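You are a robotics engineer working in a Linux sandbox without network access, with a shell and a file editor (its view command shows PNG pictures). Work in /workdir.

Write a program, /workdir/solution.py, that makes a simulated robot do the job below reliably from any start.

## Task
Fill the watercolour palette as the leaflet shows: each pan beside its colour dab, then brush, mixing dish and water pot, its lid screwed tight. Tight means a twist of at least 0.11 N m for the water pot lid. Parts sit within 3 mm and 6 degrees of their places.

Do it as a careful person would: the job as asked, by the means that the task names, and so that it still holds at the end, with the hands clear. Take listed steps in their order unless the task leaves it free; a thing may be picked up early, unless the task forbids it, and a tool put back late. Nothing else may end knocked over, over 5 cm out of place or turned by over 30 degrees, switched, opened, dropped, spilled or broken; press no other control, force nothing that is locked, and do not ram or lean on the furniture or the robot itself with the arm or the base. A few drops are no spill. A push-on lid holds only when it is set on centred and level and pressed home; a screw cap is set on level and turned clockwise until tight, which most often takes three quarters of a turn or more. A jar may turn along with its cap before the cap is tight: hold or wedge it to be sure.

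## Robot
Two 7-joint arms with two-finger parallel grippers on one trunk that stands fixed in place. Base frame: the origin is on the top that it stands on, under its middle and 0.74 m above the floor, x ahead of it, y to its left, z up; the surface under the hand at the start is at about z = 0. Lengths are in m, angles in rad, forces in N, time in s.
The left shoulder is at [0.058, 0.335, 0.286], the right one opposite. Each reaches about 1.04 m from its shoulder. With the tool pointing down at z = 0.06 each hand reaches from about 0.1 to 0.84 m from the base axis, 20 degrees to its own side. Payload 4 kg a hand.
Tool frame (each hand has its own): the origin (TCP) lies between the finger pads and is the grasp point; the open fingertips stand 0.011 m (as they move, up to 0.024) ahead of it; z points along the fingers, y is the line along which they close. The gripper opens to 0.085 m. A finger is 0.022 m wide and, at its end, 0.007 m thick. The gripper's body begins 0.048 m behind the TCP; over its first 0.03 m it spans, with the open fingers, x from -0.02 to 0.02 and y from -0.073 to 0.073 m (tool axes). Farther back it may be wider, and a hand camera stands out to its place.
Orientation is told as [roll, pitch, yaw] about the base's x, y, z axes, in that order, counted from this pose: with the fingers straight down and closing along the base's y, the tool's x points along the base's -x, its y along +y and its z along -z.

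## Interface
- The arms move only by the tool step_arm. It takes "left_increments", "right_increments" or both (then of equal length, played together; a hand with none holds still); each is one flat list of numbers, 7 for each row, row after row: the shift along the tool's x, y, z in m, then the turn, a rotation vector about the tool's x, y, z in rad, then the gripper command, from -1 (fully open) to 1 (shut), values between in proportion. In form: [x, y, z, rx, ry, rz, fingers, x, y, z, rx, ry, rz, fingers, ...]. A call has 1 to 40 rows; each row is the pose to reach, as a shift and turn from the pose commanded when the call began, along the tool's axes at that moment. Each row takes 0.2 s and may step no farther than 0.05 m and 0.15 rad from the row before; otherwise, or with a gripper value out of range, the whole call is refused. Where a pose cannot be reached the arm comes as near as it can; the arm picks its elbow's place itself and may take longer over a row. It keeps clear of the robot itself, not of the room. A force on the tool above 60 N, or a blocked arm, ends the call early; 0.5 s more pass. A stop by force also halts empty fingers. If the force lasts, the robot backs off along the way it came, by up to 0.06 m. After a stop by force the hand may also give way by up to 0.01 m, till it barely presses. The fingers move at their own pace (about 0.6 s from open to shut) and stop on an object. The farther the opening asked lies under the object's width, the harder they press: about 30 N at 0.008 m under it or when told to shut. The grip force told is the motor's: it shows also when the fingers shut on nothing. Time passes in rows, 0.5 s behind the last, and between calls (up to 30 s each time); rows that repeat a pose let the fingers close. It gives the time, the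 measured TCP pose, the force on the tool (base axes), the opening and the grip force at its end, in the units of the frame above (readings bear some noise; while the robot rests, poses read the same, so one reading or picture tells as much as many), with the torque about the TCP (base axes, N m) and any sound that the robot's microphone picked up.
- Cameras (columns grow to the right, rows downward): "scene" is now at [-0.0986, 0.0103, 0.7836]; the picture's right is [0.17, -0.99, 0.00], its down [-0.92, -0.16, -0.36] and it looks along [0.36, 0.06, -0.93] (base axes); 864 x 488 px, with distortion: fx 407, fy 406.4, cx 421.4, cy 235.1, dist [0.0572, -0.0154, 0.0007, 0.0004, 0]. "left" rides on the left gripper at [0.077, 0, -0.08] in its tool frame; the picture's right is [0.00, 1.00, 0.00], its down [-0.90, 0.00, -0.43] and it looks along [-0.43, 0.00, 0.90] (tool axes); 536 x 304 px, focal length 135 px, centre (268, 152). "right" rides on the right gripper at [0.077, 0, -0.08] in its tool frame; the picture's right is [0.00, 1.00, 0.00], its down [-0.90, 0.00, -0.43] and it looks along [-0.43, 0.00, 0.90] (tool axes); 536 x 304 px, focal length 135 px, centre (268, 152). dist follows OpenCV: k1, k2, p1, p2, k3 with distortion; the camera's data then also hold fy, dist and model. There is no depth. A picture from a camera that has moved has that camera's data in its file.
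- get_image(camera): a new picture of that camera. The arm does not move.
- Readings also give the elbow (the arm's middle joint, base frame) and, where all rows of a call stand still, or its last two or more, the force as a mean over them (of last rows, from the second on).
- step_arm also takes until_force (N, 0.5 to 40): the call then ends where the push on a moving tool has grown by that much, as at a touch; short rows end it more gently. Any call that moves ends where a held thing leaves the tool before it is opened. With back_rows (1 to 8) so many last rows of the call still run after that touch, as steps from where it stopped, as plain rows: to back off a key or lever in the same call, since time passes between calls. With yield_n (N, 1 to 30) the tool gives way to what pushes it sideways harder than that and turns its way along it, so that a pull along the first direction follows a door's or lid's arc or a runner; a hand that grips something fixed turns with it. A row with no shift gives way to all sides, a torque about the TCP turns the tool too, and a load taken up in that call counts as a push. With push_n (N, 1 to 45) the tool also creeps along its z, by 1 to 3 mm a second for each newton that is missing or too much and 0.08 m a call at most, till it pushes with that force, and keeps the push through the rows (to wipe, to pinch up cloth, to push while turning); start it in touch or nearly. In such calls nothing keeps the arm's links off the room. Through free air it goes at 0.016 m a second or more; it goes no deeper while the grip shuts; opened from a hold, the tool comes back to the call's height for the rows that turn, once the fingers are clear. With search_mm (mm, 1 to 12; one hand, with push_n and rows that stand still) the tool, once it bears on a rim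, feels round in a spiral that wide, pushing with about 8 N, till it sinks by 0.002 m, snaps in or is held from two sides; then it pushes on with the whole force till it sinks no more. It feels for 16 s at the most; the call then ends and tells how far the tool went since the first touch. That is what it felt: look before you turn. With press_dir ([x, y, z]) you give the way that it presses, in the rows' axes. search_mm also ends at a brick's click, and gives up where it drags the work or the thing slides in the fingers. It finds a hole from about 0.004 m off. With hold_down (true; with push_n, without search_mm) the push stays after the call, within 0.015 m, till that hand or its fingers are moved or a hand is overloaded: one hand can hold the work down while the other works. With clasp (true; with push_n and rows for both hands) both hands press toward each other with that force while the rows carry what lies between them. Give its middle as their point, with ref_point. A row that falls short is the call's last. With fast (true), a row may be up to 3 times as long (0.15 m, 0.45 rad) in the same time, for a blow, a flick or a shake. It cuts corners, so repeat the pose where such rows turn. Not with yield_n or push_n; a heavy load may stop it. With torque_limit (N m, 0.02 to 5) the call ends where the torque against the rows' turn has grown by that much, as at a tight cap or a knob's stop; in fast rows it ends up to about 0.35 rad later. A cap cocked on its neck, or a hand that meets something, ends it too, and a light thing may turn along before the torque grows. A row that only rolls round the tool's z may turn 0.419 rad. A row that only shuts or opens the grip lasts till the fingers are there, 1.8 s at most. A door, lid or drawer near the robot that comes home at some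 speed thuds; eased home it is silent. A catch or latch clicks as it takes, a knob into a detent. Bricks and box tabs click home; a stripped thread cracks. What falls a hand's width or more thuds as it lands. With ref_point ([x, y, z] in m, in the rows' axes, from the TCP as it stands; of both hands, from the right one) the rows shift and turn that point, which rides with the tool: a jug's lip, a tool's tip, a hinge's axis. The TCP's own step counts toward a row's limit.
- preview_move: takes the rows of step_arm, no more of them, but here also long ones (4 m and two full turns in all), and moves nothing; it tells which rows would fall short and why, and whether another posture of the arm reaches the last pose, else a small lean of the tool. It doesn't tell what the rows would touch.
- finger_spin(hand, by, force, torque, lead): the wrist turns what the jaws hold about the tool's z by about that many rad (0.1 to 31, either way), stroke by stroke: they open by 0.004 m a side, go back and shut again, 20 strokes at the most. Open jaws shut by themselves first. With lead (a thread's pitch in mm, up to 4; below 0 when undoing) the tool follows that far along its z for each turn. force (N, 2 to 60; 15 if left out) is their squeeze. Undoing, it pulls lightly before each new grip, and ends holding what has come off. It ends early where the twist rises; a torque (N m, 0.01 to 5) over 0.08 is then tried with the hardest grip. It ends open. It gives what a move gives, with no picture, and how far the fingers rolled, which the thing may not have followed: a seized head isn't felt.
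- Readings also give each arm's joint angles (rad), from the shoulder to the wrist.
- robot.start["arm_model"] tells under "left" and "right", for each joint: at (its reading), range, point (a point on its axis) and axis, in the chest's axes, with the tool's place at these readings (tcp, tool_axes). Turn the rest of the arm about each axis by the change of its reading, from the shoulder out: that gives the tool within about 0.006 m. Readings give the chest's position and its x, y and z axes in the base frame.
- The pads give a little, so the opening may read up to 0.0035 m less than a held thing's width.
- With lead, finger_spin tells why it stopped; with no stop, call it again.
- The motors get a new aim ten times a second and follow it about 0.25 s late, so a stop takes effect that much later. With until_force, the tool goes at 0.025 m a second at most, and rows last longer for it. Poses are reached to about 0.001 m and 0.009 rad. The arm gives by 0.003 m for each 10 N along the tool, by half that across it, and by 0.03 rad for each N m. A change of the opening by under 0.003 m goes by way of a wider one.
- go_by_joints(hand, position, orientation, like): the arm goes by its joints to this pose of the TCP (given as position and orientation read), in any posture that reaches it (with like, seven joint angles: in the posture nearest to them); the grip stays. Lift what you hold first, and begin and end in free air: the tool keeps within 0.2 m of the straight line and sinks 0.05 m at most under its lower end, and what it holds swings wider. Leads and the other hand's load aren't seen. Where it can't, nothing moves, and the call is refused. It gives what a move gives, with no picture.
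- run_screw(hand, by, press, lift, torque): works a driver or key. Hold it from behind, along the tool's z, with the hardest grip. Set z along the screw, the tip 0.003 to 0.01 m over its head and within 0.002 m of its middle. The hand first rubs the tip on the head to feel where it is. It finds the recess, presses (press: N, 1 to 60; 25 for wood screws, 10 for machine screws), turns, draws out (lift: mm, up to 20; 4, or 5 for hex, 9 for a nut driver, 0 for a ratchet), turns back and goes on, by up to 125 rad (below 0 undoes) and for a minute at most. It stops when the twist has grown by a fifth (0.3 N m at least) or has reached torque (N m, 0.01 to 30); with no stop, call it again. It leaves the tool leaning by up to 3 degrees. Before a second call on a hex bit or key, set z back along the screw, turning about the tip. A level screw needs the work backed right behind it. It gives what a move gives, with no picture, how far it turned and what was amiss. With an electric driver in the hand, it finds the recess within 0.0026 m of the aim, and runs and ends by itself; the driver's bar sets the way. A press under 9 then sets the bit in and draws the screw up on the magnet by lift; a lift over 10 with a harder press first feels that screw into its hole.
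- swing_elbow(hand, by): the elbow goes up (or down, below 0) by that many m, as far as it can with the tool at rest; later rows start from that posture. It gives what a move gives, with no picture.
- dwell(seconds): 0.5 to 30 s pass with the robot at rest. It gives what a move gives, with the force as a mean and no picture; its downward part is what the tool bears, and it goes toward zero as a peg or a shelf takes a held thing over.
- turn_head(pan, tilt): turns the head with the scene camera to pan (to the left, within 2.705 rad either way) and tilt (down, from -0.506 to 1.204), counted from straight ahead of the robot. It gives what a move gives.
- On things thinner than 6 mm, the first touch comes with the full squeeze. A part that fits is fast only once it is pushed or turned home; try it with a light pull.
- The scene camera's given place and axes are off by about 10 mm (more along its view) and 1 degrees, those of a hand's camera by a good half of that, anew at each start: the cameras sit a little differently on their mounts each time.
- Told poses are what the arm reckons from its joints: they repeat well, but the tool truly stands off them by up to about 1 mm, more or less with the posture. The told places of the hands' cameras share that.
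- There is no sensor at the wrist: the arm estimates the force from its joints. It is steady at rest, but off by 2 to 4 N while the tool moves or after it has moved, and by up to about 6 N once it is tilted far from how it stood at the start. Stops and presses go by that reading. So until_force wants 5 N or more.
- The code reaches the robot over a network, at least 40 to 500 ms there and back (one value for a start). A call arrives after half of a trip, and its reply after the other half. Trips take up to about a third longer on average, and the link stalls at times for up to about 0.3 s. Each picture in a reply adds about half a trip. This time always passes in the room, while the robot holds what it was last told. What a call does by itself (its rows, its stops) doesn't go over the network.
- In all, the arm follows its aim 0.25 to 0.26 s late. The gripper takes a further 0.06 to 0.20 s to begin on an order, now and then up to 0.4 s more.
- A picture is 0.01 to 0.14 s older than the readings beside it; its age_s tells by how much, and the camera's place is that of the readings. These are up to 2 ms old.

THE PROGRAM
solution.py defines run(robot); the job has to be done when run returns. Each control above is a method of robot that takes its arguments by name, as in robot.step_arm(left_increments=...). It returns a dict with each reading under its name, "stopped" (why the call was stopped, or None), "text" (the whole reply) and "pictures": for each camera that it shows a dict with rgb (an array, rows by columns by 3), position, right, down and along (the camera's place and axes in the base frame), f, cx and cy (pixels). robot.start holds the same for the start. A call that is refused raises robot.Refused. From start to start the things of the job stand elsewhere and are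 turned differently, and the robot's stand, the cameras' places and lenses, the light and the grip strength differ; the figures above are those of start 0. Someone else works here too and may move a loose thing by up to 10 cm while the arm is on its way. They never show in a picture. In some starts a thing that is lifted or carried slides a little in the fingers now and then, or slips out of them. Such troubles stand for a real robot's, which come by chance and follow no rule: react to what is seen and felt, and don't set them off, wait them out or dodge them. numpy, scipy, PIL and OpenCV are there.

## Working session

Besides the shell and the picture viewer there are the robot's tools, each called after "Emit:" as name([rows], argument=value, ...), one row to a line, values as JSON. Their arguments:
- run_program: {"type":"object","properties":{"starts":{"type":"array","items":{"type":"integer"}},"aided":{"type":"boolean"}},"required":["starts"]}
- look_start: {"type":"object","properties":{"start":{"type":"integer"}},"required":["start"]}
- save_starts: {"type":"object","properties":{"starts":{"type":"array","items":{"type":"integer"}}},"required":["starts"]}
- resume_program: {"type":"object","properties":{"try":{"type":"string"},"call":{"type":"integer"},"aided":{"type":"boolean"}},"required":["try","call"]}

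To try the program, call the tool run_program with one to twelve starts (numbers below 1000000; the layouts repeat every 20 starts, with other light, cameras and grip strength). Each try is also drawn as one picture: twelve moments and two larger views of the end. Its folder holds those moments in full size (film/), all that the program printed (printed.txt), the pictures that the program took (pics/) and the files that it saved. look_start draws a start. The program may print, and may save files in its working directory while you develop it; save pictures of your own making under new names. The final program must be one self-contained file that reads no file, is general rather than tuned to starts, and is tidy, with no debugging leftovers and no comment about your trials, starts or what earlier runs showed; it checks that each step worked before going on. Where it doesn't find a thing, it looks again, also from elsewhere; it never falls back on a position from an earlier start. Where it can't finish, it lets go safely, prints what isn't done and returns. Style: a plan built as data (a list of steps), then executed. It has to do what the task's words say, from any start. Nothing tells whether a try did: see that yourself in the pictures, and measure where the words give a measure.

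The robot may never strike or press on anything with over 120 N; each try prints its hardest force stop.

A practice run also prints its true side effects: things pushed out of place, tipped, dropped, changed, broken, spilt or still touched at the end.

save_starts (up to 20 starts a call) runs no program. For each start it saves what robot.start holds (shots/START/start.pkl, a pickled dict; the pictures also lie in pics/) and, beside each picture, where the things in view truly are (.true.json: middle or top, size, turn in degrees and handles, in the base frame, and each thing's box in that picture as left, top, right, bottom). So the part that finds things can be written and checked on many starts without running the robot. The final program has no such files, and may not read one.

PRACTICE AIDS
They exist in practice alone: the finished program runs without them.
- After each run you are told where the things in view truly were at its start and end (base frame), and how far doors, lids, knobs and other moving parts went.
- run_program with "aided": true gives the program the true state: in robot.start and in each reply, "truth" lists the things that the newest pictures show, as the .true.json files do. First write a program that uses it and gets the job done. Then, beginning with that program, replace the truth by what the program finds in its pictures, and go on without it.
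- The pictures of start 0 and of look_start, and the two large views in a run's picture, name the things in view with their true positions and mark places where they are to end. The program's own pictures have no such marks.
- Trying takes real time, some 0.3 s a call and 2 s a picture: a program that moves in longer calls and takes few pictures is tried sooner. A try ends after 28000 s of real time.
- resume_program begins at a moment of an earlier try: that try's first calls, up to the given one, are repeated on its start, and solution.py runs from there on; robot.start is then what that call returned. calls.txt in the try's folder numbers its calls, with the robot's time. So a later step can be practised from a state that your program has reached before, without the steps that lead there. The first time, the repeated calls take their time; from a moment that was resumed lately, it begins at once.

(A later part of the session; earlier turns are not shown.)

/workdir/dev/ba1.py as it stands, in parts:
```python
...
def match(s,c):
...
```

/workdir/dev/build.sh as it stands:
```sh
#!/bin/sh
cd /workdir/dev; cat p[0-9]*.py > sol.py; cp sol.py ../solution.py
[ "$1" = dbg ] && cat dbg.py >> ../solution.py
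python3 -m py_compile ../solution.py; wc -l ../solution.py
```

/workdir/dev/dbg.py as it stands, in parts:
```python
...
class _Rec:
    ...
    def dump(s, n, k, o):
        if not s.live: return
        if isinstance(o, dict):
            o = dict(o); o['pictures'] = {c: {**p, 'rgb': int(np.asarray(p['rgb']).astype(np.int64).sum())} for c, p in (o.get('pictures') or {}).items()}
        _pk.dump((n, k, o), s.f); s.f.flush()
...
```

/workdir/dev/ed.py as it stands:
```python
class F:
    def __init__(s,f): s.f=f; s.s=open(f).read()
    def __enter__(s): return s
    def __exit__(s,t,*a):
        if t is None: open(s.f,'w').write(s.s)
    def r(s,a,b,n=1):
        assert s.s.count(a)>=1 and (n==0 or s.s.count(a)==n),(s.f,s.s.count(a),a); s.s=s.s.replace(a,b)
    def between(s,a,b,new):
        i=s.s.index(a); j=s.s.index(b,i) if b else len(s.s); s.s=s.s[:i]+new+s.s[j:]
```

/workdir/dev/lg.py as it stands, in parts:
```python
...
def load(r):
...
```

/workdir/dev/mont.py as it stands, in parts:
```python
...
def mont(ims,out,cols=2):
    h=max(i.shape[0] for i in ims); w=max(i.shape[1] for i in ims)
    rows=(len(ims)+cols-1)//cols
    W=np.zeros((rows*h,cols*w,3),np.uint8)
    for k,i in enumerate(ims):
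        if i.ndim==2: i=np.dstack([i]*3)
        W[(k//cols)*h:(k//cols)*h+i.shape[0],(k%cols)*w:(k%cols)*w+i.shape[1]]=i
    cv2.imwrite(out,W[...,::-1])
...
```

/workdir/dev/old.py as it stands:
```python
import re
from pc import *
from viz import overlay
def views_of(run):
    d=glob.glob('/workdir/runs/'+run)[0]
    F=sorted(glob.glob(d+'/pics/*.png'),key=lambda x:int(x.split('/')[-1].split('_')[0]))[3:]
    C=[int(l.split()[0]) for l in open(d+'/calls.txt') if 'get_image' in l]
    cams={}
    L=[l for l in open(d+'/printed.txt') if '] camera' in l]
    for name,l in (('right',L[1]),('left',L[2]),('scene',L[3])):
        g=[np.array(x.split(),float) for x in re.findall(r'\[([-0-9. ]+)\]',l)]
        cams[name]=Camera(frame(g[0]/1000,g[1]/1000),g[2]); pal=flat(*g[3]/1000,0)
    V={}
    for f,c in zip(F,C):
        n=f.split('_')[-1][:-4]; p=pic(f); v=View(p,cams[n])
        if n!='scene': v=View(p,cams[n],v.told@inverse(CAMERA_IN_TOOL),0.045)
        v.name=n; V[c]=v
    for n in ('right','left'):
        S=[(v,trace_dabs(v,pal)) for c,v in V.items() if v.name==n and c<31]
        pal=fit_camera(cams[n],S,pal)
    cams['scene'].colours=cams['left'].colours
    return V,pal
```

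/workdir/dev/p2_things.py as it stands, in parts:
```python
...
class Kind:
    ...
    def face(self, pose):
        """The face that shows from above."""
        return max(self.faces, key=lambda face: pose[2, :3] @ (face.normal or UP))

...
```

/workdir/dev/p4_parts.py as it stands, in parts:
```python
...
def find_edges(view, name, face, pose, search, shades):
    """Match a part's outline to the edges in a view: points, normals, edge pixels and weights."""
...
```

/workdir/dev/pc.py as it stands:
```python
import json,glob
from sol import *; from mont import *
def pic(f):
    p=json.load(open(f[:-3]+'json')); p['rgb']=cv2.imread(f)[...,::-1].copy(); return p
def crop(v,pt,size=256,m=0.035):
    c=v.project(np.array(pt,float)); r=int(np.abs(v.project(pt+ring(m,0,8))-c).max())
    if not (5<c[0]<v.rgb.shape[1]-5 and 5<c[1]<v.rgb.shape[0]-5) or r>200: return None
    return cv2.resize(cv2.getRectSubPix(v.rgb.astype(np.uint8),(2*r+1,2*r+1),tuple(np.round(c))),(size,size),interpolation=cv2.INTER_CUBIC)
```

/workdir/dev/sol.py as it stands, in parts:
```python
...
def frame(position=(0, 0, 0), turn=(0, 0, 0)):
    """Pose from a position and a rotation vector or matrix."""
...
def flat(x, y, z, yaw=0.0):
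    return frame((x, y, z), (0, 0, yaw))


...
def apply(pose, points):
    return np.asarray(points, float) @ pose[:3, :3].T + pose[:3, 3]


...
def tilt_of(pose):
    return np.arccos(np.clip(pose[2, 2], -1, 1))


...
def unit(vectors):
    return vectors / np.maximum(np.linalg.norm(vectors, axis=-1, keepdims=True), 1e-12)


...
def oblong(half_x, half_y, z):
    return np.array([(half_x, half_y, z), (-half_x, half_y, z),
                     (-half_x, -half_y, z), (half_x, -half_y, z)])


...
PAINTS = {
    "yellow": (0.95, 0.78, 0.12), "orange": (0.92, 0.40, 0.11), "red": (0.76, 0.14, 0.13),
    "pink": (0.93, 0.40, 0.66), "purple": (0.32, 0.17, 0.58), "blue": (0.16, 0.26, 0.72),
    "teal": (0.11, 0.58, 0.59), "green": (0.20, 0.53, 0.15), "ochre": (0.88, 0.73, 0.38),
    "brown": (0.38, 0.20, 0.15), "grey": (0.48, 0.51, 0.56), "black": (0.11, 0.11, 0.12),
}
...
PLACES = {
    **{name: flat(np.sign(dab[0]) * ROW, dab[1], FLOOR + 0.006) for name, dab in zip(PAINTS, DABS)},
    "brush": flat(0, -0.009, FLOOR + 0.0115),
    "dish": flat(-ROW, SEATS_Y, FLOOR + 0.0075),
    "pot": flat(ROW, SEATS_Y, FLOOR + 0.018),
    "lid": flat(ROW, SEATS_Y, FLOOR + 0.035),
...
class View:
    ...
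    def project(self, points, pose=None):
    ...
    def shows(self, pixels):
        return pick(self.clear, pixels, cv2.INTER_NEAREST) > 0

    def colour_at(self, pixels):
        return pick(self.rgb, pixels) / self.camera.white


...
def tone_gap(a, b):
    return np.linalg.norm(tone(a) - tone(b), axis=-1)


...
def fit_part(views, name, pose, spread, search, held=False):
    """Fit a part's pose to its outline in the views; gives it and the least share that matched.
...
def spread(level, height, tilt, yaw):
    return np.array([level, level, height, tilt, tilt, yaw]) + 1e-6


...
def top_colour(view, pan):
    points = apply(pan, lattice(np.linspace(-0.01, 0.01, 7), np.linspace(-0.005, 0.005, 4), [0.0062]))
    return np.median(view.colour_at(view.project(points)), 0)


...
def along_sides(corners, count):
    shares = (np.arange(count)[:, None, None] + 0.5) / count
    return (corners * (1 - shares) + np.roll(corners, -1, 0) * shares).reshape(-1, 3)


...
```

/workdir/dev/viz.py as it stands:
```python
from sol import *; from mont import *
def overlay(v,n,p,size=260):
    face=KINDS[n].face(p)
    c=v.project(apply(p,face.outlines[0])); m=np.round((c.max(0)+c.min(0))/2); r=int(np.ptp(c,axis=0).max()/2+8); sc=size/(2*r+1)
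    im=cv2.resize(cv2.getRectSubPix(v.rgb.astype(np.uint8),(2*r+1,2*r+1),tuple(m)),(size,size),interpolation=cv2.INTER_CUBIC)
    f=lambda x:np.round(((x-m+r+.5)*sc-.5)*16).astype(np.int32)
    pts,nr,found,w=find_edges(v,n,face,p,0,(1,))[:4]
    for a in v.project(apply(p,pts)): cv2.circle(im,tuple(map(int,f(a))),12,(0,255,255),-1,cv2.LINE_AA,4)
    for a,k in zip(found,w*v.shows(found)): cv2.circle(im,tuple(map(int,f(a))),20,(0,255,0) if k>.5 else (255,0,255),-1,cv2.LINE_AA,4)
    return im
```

View /tmp/a.png

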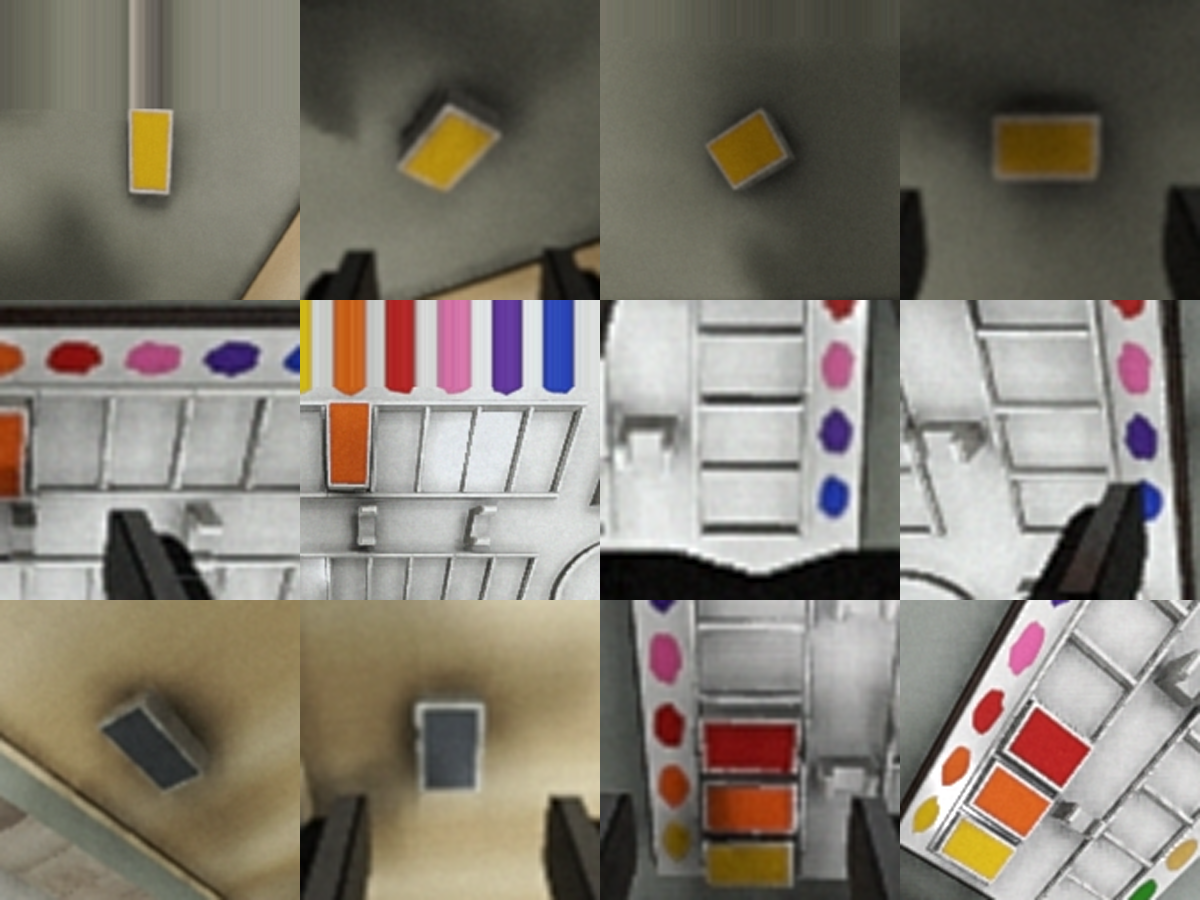

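```bash
cd /workdir/dev && cat > mk_old.py <<'E'
from old import *
import pickle
D=[]
for run in ('008_start0','008_start1','009_start2','009_start3','009_start5','009_start11'):
    try: V,pal=views_of(run)
    except Exception as e: print(run,e); continue
    for l in open(f'../runs/{run}/printed.txt'):
        m=re.match(r'\s+\[(\d+) \d+s\] measure (\w+) (NONE at )?\[([^\]]+)\] y(-?\d+) t([\d.]+).*err \[([^\]]+)\] y(-?\d+) true t(\d+)',l)
        if not m: continue
        c=int(m[1]); n=m[2]; p=np.array(m[4].split(),float)/1000; e=np.array(m[7].split(),float)/1000
        ks=[k for k in V if k<=c][-2:]
        ok=np.linalg.norm(e)<.004
        if not ok and np.linalg.norm(e)<.015: continue
        D.append(dict(run=run,call=c,name=n,ok=ok,truth=p-e,tilt=int(m[9]),pose=flat(*(p-e if ok else p),np.radians(int(m[5])-(int(m[8]) if ok else 0))),ks=ks,white='white' in l or float(m[6])>60))
pickle.dump(D,open('/tmp/old.pkl','wb')); print(len(D),sum(d['ok'] for d in D))
E
python3 mk_old.py
cat > t_old.py <<'E'
from old import *
import pickle,sys
np.set_printoptions(precision=1,suppress=True,linewidth=200)
D=pickle.load(open('/tmp/old.pkl','rb')); rng=np.random.default_rng(0)
for run in sorted({d['run'] for d in D}):
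    V,pal=views_of(run); R=[]; N=[]
    for d in [d for d in D if d['run']==run]:
        vs=[V[k] for k in d['ks']]; n=d['name']
        p0=frame(np.r_[rng.normal(0,.001,2),0])@d['pose']
        if d['white']: continue
        p,m=fit_part(vs,n,p0,spread(.005,.006,.15,.2),5)
        if m<.85: p,m=fit_part(vs,n,p,spread(.005,.006,.2,.2),2)
        if d['ok']:
            e=(p[:3,3]-d['truth'])*1000; t=abs(np.degrees(tilt_of(p))-d['tilt']); R.append((np.hypot(*e[:2]),abs(e[2]),t,1-m))
            if m<.7 or t>8: print('   ',d['call'],n,e,'t%.0f/%d m%.2f'%(np.degrees(tilt_of(p)),d['tilt'],m))
        else: N.append('%s%.2f'%(n[:3],m))
    R=np.array(R); print(run,len(R),'median',np.round(np.median(R,0)*[1,1,1,100],1),'max',R.max(0)*[1,1,1,100],'neg',*N)
E
time python3 t_old.py
```

```text
193 158
    57 pink [ 0.5  0.6 -0.3] t2/0 m0.66
008_start0 11 median [ 0.7  0.2  3.3 14.3] max [ 1.6  1.4  6.4 33.6] neg
    42 ochre [-0.9  0.4 -2.6] t5/0 m0.00
    71 orange [ 0.4  0.8 -0.1] t2/0 m0.68
    161 teal [-2.   1.3 -2.9] t2/0 m0.00
    365 yellow [-0.1  1.  -0.1] t8/0 m0.62
    365 red [ 0.2  0.3 -1.2] t3/0 m0.50
    365 blue [ 0.3  0.7 -0.4] t3/0 m0.58
    365 grey [-1.8 -4.4 -3.9] t0/0 m0.66
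008_start1 46 median [ 1.   0.4  2.8 11. ] max [  4.8   3.9   7.7 100. ] neg lid0.37
    61 black [-1.1  0.2 -1.4] t7/0 m0.52
    94 red [-0.1  0.  -0.6] t9/0 m0.87
    125 purple [ 0.2  0.5 -0. ] t5/0 m0.67
    316 yellow [-0.2  0.  -1.5] t8/0 m0.67
    316 teal [-0.6  0.3 -1.8] t5/0 m0.54
    316 green [-0.7 -1.2 -0.4] t10/0 m0.92
    316 black [ 0.   0.  -0.3] t5/0 m0.61
    338 brush [-0.4  0.2  0.9] t1/9 m0.91
009_start11 52 median [ 0.8  0.5  3.6 12.6] max [ 1.8  1.8  9.8 48.1] neg lid0.33 lid0.17 lid0.01
    87 red [1.2 0.8 0. ] t8/0 m0.69
    101 red [ 0.8  0.6 -0.7] t2/0 m0.58
    105 purple [ 1.1  0.6 -1.2] t2/0 m0.50
    157 blue [0.7 1.  0.7] t9/0 m0.66
    169 blue [ 0.1  0.8 -0.3] t9/0 m0.67
    211 green [ 1.6  1.2 -0.7] t15/0 m0.76
    220 green [-0.5 -1.1 -0.7] t12/0 m0.82
    256 green [-0.1  0.1 -0.4] t5/0 m0.68
    270 green [-0.9 -0.3 -0.3] t6/0 m0.61
    288 teal [ 0.  -0.2 -0.7] t9/0 m0.71
    322 grey [-1.3  1.5 -2.9] t8/0 m0.67
009_start2 30 median [ 0.8  0.7  4.1 22.2] max [ 2.   2.9 14.9 49.7] neg gre0.69 gre0.81 gre0.72 lid0.41 gre0.22 gre0.24 gre0.52 gre0.54 gre0.55 gre0.55 gre0.42
    59 yellow [ 0.5  1.2 -0.9] t12/0 m0.73
    63 yellow [-0.4  1.5 -1.8] t5/0 m0.44
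009_start3 4 median [ 1.4  0.8  3.  17.6] max [ 2.   1.8 11.7 56. ] neg
    39 orange [ 0.3 -0.9 -1. ] t22/0 m0.57
    44 orange [-1.5 -1.2 -2. ] t7/0 m0.45
    69 orange [-3.6 -1.3 -1.3] t23/0 m0.50
    75 orange [-1.4 -1.2 -2.4] t7/0 m0.43
    88 orange [-0.1 -2.4 -1. ] t13/0 m0.72
    182 yellow [ 0.6 -0.  -1.4] t2/0 m0.64
    186 red [ 1.1 -0.4 -0.4] t8/0 m0.50
    200 red [ 0.  -1.  -0.9] t8/0 m0.45
009_start5 12 median [ 1.   1.   7.1 39.4] max [ 3.9  2.4 22.7 57.2] neg ora0.00
real	0m12.893s
user	0m12.612s
sys	0m0.443s
```

```bash
cd /workdir/dev && cp -r ../dev /tmp/dev_before && python3 - <<'E'
from ed import F
with F('p2_things.py') as f:
    f.r('''    normal: the way that a flat face looks; None for the outline of a whole body.
    """''','''    normal: the way that a flat face looks; None for the outline of a whole body.
    rimmed: a thin white line runs round it; blur then makes it look smaller than it is.
    """''')
    f.r("    colour: str = None\n","    colour: str = None\n    rimmed: bool = False\n")
    f.r("tolerance=0.12, normal=(0, 0, 1))","tolerance=0.12, normal=(0, 0, 1), rimmed=True)")
with F('p4_parts.py') as f:
    f.r('''    slope = np.linalg.norm(np.roll(colours, -2, 1) - np.roll(colours, 2, 1), axis=-1)
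''','''    colour = view.camera.colours[face.colour or name]
    change = np.roll(colours, -2, 1) - np.roll(colours, 2, 1)
    slope = np.maximum(change @ unit(1.05 - colour), 0) if face.rimmed else np.linalg.norm(change, axis=-1)
''')
    f.r("np.outer(shades, view.camera.colours[face.colour or name])","np.outer(shades, colour)")
    f.between("    x = np.zeros(7)\n","def spread(",'''    bias, slack = (0.25, 0.15) if face.rimmed else (0, 0.1)
    x = np.zeros(6 + 3 * len(views))

    def posed(x):
        return anchor @ frame(x[:3] * spread[:3], x[3:6] * spread[3:]) @ local

    def misses(x):
        now = posed(x)
        return [((view.project(apply(now, points)) + 0.1 * own[:2] - found) * normals).sum(1) - bias - slack * own[2]
                for view, own, (points, normals, found, _) in zip(views, x[6:].reshape(-1, 3), edges)]

    def errors(x):
        return np.concatenate([m * e[3] * s for m, e, s in zip(misses(x), edges, shown)])

    shades, units = (1, 0.45, 0.2) if held else (1, 0.55), np.eye(len(x))
    for reach, scale in ((search, 1.0), (1, 0.7), (0, 0.5), (0, 0.4)):
        edges = [find_edges(view, name, face, posed(x), reach, shades) for view in views]
        shown = [view.shows(e[2]) | held for view, e in zip(views, edges)]
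        for _ in range(3):
            error = errors(x)
            slopes = np.array([(errors(x + d) - error) / 0.01 for d in units * 0.01])
            weighted = slopes / (1 + (error / max(scale, 1.5 * np.median(abs(error)))) ** 2) * 2
            x = x - np.linalg.solve(weighted @ slopes.T + units, weighted @ error + x)
    matched = [((abs(m) < 0.7) * e[3] * s).sum() / max(s.sum(), 0.7 * len(s))
               for m, e, s in zip(misses(x), edges, shown)]
    return posed(x), min(matched) - 0.05 * max(0, abs(x[6:]).max() - 5)


''')
E
./build.sh; time python3 t_old.py
```

```text
1709 ../solution.py
    57 pink [ 0.3  0.6 -0.3] t0/0 m0.65
008_start0 11 median [0.7 0.2 1.4 7.2] max [ 1.4  0.8  3.1 35.1] neg
    42 ochre [ 1.1  0.6 -1.1] t1/0 m0.00
    161 teal [-0.5  0.9 -0.4] t1/0 m0.00
    365 yellow [-0.1  0.6 -0.5] t1/0 m0.68
    365 orange [-0.5  1.  -0.3] t1/0 m0.58
    365 blue [ 0.4  0.6 -0.2] t1/0 m0.59
    365 ochre [-0.2 -2.2 -0.1] t10/0 m0.91
008_start1 46 median [1.  0.4 1.4 6.8] max [  2.3   1.6  10.3 100. ] neg lid0.41
    61 black [-0.6 -0.2 -0.1] t1/0 m0.66
    220 ochre [-2.3 -0.4 -0.6] t5/12 m0.60
    316 yellow [ 0.  -0.2 -0.8] t8/0 m0.68
    316 teal [-0.7 -1.   0.9] t12/0 m0.69
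    316 black [-0.2 -0.2  0.1] t1/0 m0.59
009_start11 52 median [0.8 0.3 1.5 7.2] max [ 2.4  1.4 11.7 41.5] neg lid0.33 lid0.17 lid0.00
009_start2 30 median [0.6 0.4 1.5 8. ] max [ 1.2  1.2  4.4 20.8] neg gre0.53 gre0.59 gre0.46 lid0.40 gre0.17 gre0.15 gre0.37 gre0.31 gre0.35 gre0.50 gre0.41
009_start3 4 median [1.1 0.7 1.9 8.5] max [ 2.   0.9  5.2 27. ] neg
    39 orange [-1.3 -1.6 -0.9] t5/0 m0.60
    69 orange [-0.  -0.9 -0.5] t16/0 m0.72
    75 orange [-1.3 -1.2 -1.9] t4/0 m0.44
    88 orange [-0.2 -2.3 -0.7] t10/0 m0.76
    182 yellow [ 0.7 -0.8 -0.3] t10/0 m0.91
009_start5 12 median [ 0.9  0.6  3.9 21.2] max [ 2.3  1.9 16.4 55.8] neg ora0.00
real	0m12.686s
user	0m12.242s
sys	0m0.628s
```

```bash
cd /workdir/dev && cat > t_old2.py <<'E'
from old import *
import pickle,sys
D=pickle.load(open('/tmp/old.pkl','rb')); ims=[]
for a in sys.argv[1:]:
    run,c,n=a.split(':'); V,pal=views_of(run)
    d=[d for d in D if d['run']==run and d['call']==int(c) and d['name']==n][0]
    vs=[V[k] for k in d['ks']]
    p,m=fit_part(vs,n,d['pose'],spread(.005,.006,.15,.2),5); print(a,(p[:3,3]-d['truth'])*1000,m)
    ims+=[overlay(v,n,p,300) for v in vs]
mont(ims,'/tmp/a.png',4)
E
python3 t_old2.py 008_start0:57:pink 008_start1:365:orange 009_start11:316:black 009_start11:220:ochre 009_start5:39:orange 009_start5:75:orange
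```

```text
008_start0:57:pink [ 0.25688417  0.65409611 -0.29008786] 0.6493506493506495
008_start1:365:orange [-0.53919245  0.96059867 -0.34402486] 0.5766172336051484
009_start11:316:black [-0.16643978 -0.19872504  0.07211466] 0.5854769553505517
009_start11:220:ochre [-2.3411312  -0.39317147 -0.56240598] 0.6354917746893806
009_start5:39:orange [-1.35436493 -1.62124914 -0.97420789] 0.5471695827517111
009_start5:75:orange [-1.30298049 -1.12910396 -1.84739389] 0.44188960190599685
```

View /tmp/a.png

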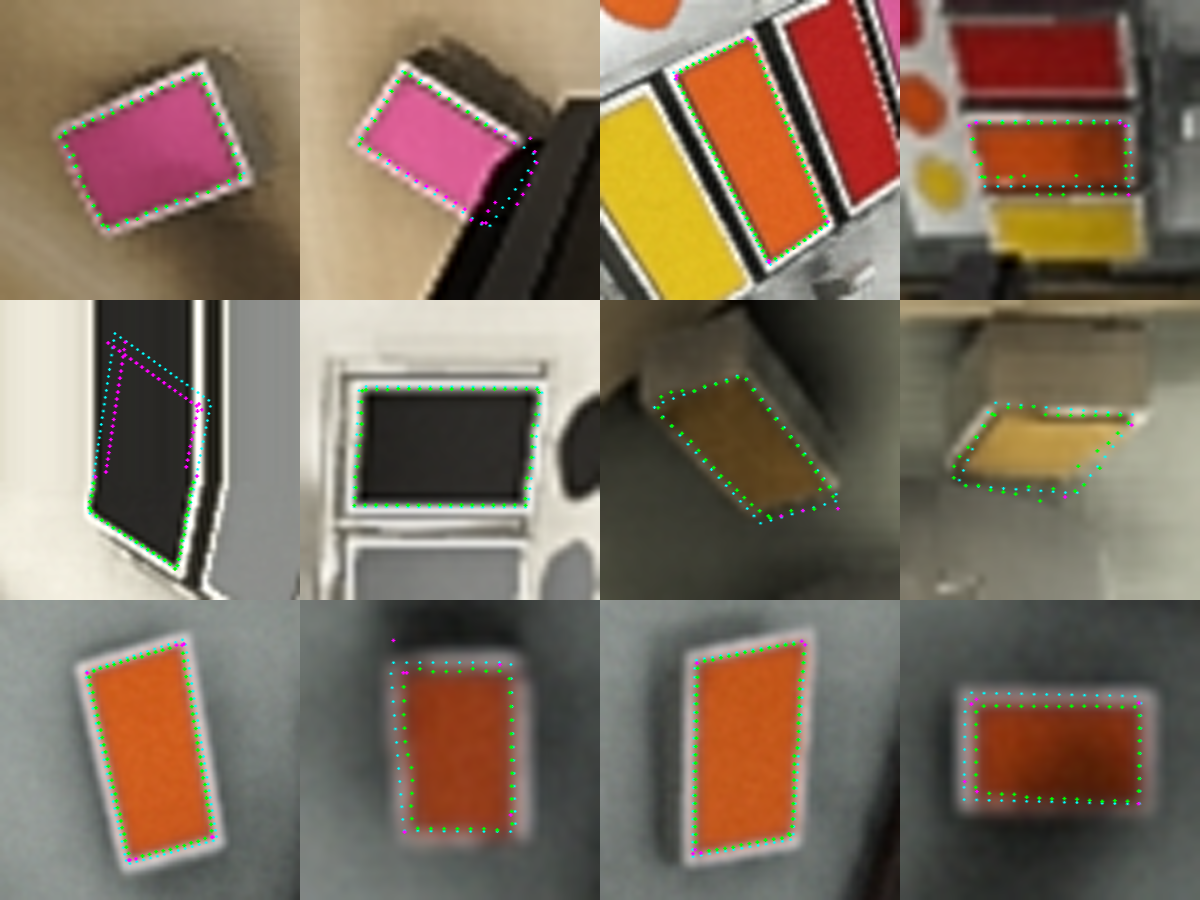

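```bash
cd /workdir/dev && sed 's/^    return posed(x), min(matched)/    print(np.round(x,1), matched, [e[3].mean() for e in edges], [np.round(m,1) for m in misses(x)][1]); return posed(x), min(matched)/' -i sol.py && python3 t_old2.py 009_start5:39:orange 009_start5:75:orange; ./build.sh
```

```text
[-0.3 -0.3 -0.2  0.1 -0.4  0.  -0.3 -0.2  2.3  0.5  0.3  0.7] [np.float64(0.8927530165018968), np.float64(0.5471695827517111)] [np.float64(0.8927530165018968), np.float64(0.8758338578496546)] [ 1.3 -0.3  0.  -0.  -0.  -0.  -0.  -0.  -0.4  0.7  0.8  1.   1.2  1.2
  0.9  0.7  0.7  0.8  0.9  1.   1.1 -3.   0.8  0.3  0.7  0.6  0.6  0.3
  0.7  0.7  1.  -0.1 -0.1 -0.2 -0.2 -0.1 -0.1 -0.1 -0.1  0.   0.1  0.1
  0.1]
009_start5:39:orange [-1.35436493 -1.62124914 -0.97420789] 0.5471695827517111
[-0.3 -0.2 -0.3 -0.3  0.3 -0.   0.  -0.3  0.9  0.4  0.2  0.8] [np.float64(0.9186415522171787), np.float64(0.44188960190599685)] [np.float64(0.9186415522171787), np.float64(0.8818170225345259)] [-0.1 -0.2 -0.2 -0.2 -0.2 -0.2 -0.3 -0.2 -0.2  0.   0.  -0.1 -0.1  0.1
  0.1  0.1  0.1  0.1  0.5  0.5  0.5  0.5  1.1  1.1  1.1  1.1  1.1  1.1
  1.1  1.   1.1  1.   1.1  1.3  1.2  1.2  1.2  1.2  1.2  1.1  1.1  1.1
  1.   1.   1.   1. ]
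009_start5:75:orange [-1.30298049 -1.12910396 -1.84739389] 0.44188960190599685
1709 ../solution.py
```

```bash
cd /workdir/dev && python3 - <<'E'
from ed import F
with F('p4_parts.py') as f:
    f.r("((search, 1.0), (1, 0.7), (0, 0.5), (0, 0.4))","((search, 2.0), (1, 1.2), (0, 0.7), (0, 0.45))")
    f.r("(0.25, 0.15) if","(0.3, 0.25) if")
E
./build.sh; python3 t_old.py
```

```text
1709 ../solution.py
    57 pink [ 0.2  0.7 -0.4] t0/0 m0.65
008_start0 11 median [0.7 0.2 0.8 7. ] max [ 1.4  0.8  2.2 35.1] neg
    42 ochre [ 1.4  0.6 -0.4] t1/0 m0.00
    161 teal [-0.2  0.8  0. ] t0/0 m0.00
    365 orange [-0.5  1.  -0.3] t1/0 m0.59
    365 blue [ 0.4  0.6 -0.2] t2/0 m0.59
    365 ochre [-0.1 -2.2 -0. ] t10/0 m0.91
008_start1 46 median [0.9 0.4 1.6 7. ] max [  2.2   1.4  10.4 100. ] neg lid0.32
    61 black [-0.6 -0.1  0.1] t0/0 m0.63
    220 ochre [-2.3 -0.4 -0.6] t5/12 m0.64
    316 yellow [ 0.1 -0.  -0.6] t6/0 m0.68
    316 teal [-0.7 -0.8  0.9] t10/0 m0.69
    316 black [-0.1 -0.2  0.1] t1/0 m0.58
009_start11 52 median [0.8 0.3 1.1 7.2] max [ 2.3  1.4  9.9 41.5] neg lid0.42 lid0.26 lid0.00
009_start2 30 median [0.6 0.4 1.  8.2] max [ 1.2  1.3  3.4 18. ] neg gre0.52 gre0.66 gre0.47 lid0.40 gre0.15 gre0.13 gre0.32 gre0.30 gre0.34 gre0.51 gre0.41
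009_start3 4 median [1.  0.5 1.7 7.5] max [2.  0.8 2.8 9.2] neg
    182 yellow [ 0.7 -0.6 -0.2] t8/0 m0.92
009_start5 12 median [ 0.9  0.4  2.5 11.2] max [ 2.2  1.   8.1 28.2] neg ora0.00
```

```bash
cd /workdir/dev && cat > t_old3.py <<'E'
from old import *
import pickle,sys,collections
np.set_printoptions(precision=2,suppress=True,linewidth=200)
D=pickle.load(open('/tmp/old.pkl','rb')); S=collections.defaultdict(list)
def rim_light(view,pan):
    rims=np.array([along_sides(oblong(0.0145+d,0.009+d,0.0055),8) for d in np.linspace(-0.0008,0.0008,5)])
    return np.percentile(view.colour_at(view.project(apply(pan,rims))).mean(-1).max(0),65)
for run in sorted({d['run'] for d in D}):
    V,pal=views_of(run)
    for d in [d for d in D if d['run']==run and d['name'] in PAINTS and not d['white']]:
        vs=[V[k] for k in d['ks']]; n=d['name']
        p,m=fit_part(vs,n,d['pose'],spread(.005,.006,.15,.2),5)
        if m<.4: continue
        for v in vs:
            S[n+('' if d['ok'] else '-')].append((top_colour(v,p),rim_light(v,p),v.camera.colours))
for n,L in S.items():
    r=n.rstrip('-')
    g=np.array([t.mean()/c[r].mean() for t,w,c in L]); l=np.array([t.mean()/w/c[r].mean() for t,w,c in L])
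    def margin(f): 
        o=[(min((tone_gap(f(t,w),c[k])-tone_gap(f(t,w),c[r]),k) for k in PAINTS if k!=r)) for t,w,c in L]; o.sort(); return '%.3f %s %.3f'%(*o[0],o[2][0])
    print(n,len(L),'global',np.percentile(g,[0,50,100]),'local',np.percentile(l,[0,10,50,90,100]),margin(lambda t,w:t),'|',margin(lambda t,w:t/w),'|',margin(lambda t,w:t/w/1.1))
E
python3 t_old3.py
```

```text
orange 40 global [0.47 0.87 1.32] local [0.79 0.87 0.98 1.2  1.27] 0.023 red 0.072 | 0.032 red 0.088 | 0.031 red 0.086
yellow 32 global [0.43 0.88 1.36] local [0.89 0.98 1.04 1.19 1.3 ] 0.051 ochre 0.082 | 0.079 ochre 0.089 | 0.074 ochre 0.083
pink 24 global [0.6  0.81 1.38] local [0.9  0.92 1.02 1.13 1.26] 0.073 brown 0.080 | 0.108 grey 0.115 | 0.103 brown 0.106
red 24 global [0.59 0.93 1.65] local [0.82 0.88 1.05 1.17 1.24] 0.036 orange 0.061 | 0.041 orange 0.062 | 0.040 orange 0.062
purple 24 global [0.34 0.75 1.47] local [0.56 0.76 0.9  1.17 1.22] 0.082 black 0.104 | 0.105 blue 0.124 | 0.106 blue 0.125
grey 20 global [0.34 0.72 1.39] local [0.81 0.82 0.94 1.14 1.41] -0.084 black -0.008 | 0.082 black 0.112 | 0.060 black 0.090
blue 24 global [0.   0.79 1.32] local [0.   0.81 0.94 1.1  1.14] -0.287 black 0.115 | -0.287 black 0.132 | -0.287 black 0.124
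green 24 global [0.52 0.78 1.52] local [0.73 0.87 0.99 1.19 1.31] 0.187 black 0.194 | 0.207 black 0.226 | 0.195 black 0.223
teal 20 global [0.58 0.85 1.42] local [0.78 0.85 1.04 1.2  1.2 ] 0.121 grey 0.176 | 0.137 grey 0.192 | 0.131 grey 0.195
ochre 24 global [0.46 0.77 1.31] local [0.94 0.95 1.05 1.22 1.3 ] -0.018 brown 0.012 | 0.085 yellow 0.092 | 0.080 brown 0.087
brown 14 global [0.48 1.09 1.76] local [0.83 0.84 1.06 1.23 1.3 ] 0.039 ochre 0.064 | 0.083 ochre 0.094 | 0.092 ochre 0.107
black 16 global [0.   0.8  2.19] local [0.   0.63 0.88 2.57 3.58] -0.006 grey 0.050 | -0.112 grey 0.055 | -0.091 grey 0.071
grey- 10 global [1.03 1.71 1.85] local [1.33 1.59 1.69 1.8  1.81] 0.079 pink 0.083 | 0.081 pink 0.084 | 0.088 pink 0.091
```

```bash
cd /workdir/dev && python3 - <<'E'
from old import *
np.set_printoptions(precision=1,suppress=True,linewidth=200)
V,pal=views_of('009_start11'); ims=[]
for c,n in ((376,'pot'),(395,'pot'),(399,'pot'),(395,'lid'),(380,'lid'),(458,'pot')):
    vs=[V[k] for k in V if k<=c][-2:]
    p0=pal@PLACES[n] if c!=380 else flat(.291,-.153,.012)
    p,m=fit_part(vs,n,p0,spread(.005,.006,.15,.2),5); print(c,n,(p-p0)[:3,3]*1000,np.degrees(tilt_of(p)),m)
    ims+=[overlay(v,n,p,300) for v in vs]
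mont(ims,'/tmp/a.png',4)
E
```

```text
376 pot [ 1.   0.4 -0.3] 4.4935748815654195 0.7560975609756098
395 pot [1.3 1.  0.4] 0.8830562554638861 0.6230659504580595
399 pot [1.2 1.2 0.8] 1.4829239876054805 0.6491223778417964
395 lid [ 1.4  1.  -1.3] 4.553827527199184 0.7754832853433289
380 lid [ 0.5  1.4 -0.7] 2.6020075751778933 0.9761123678176242
458 pot [ 2.2  2.  -1.4] 3.1109082532463566 0.3632678852831808
```

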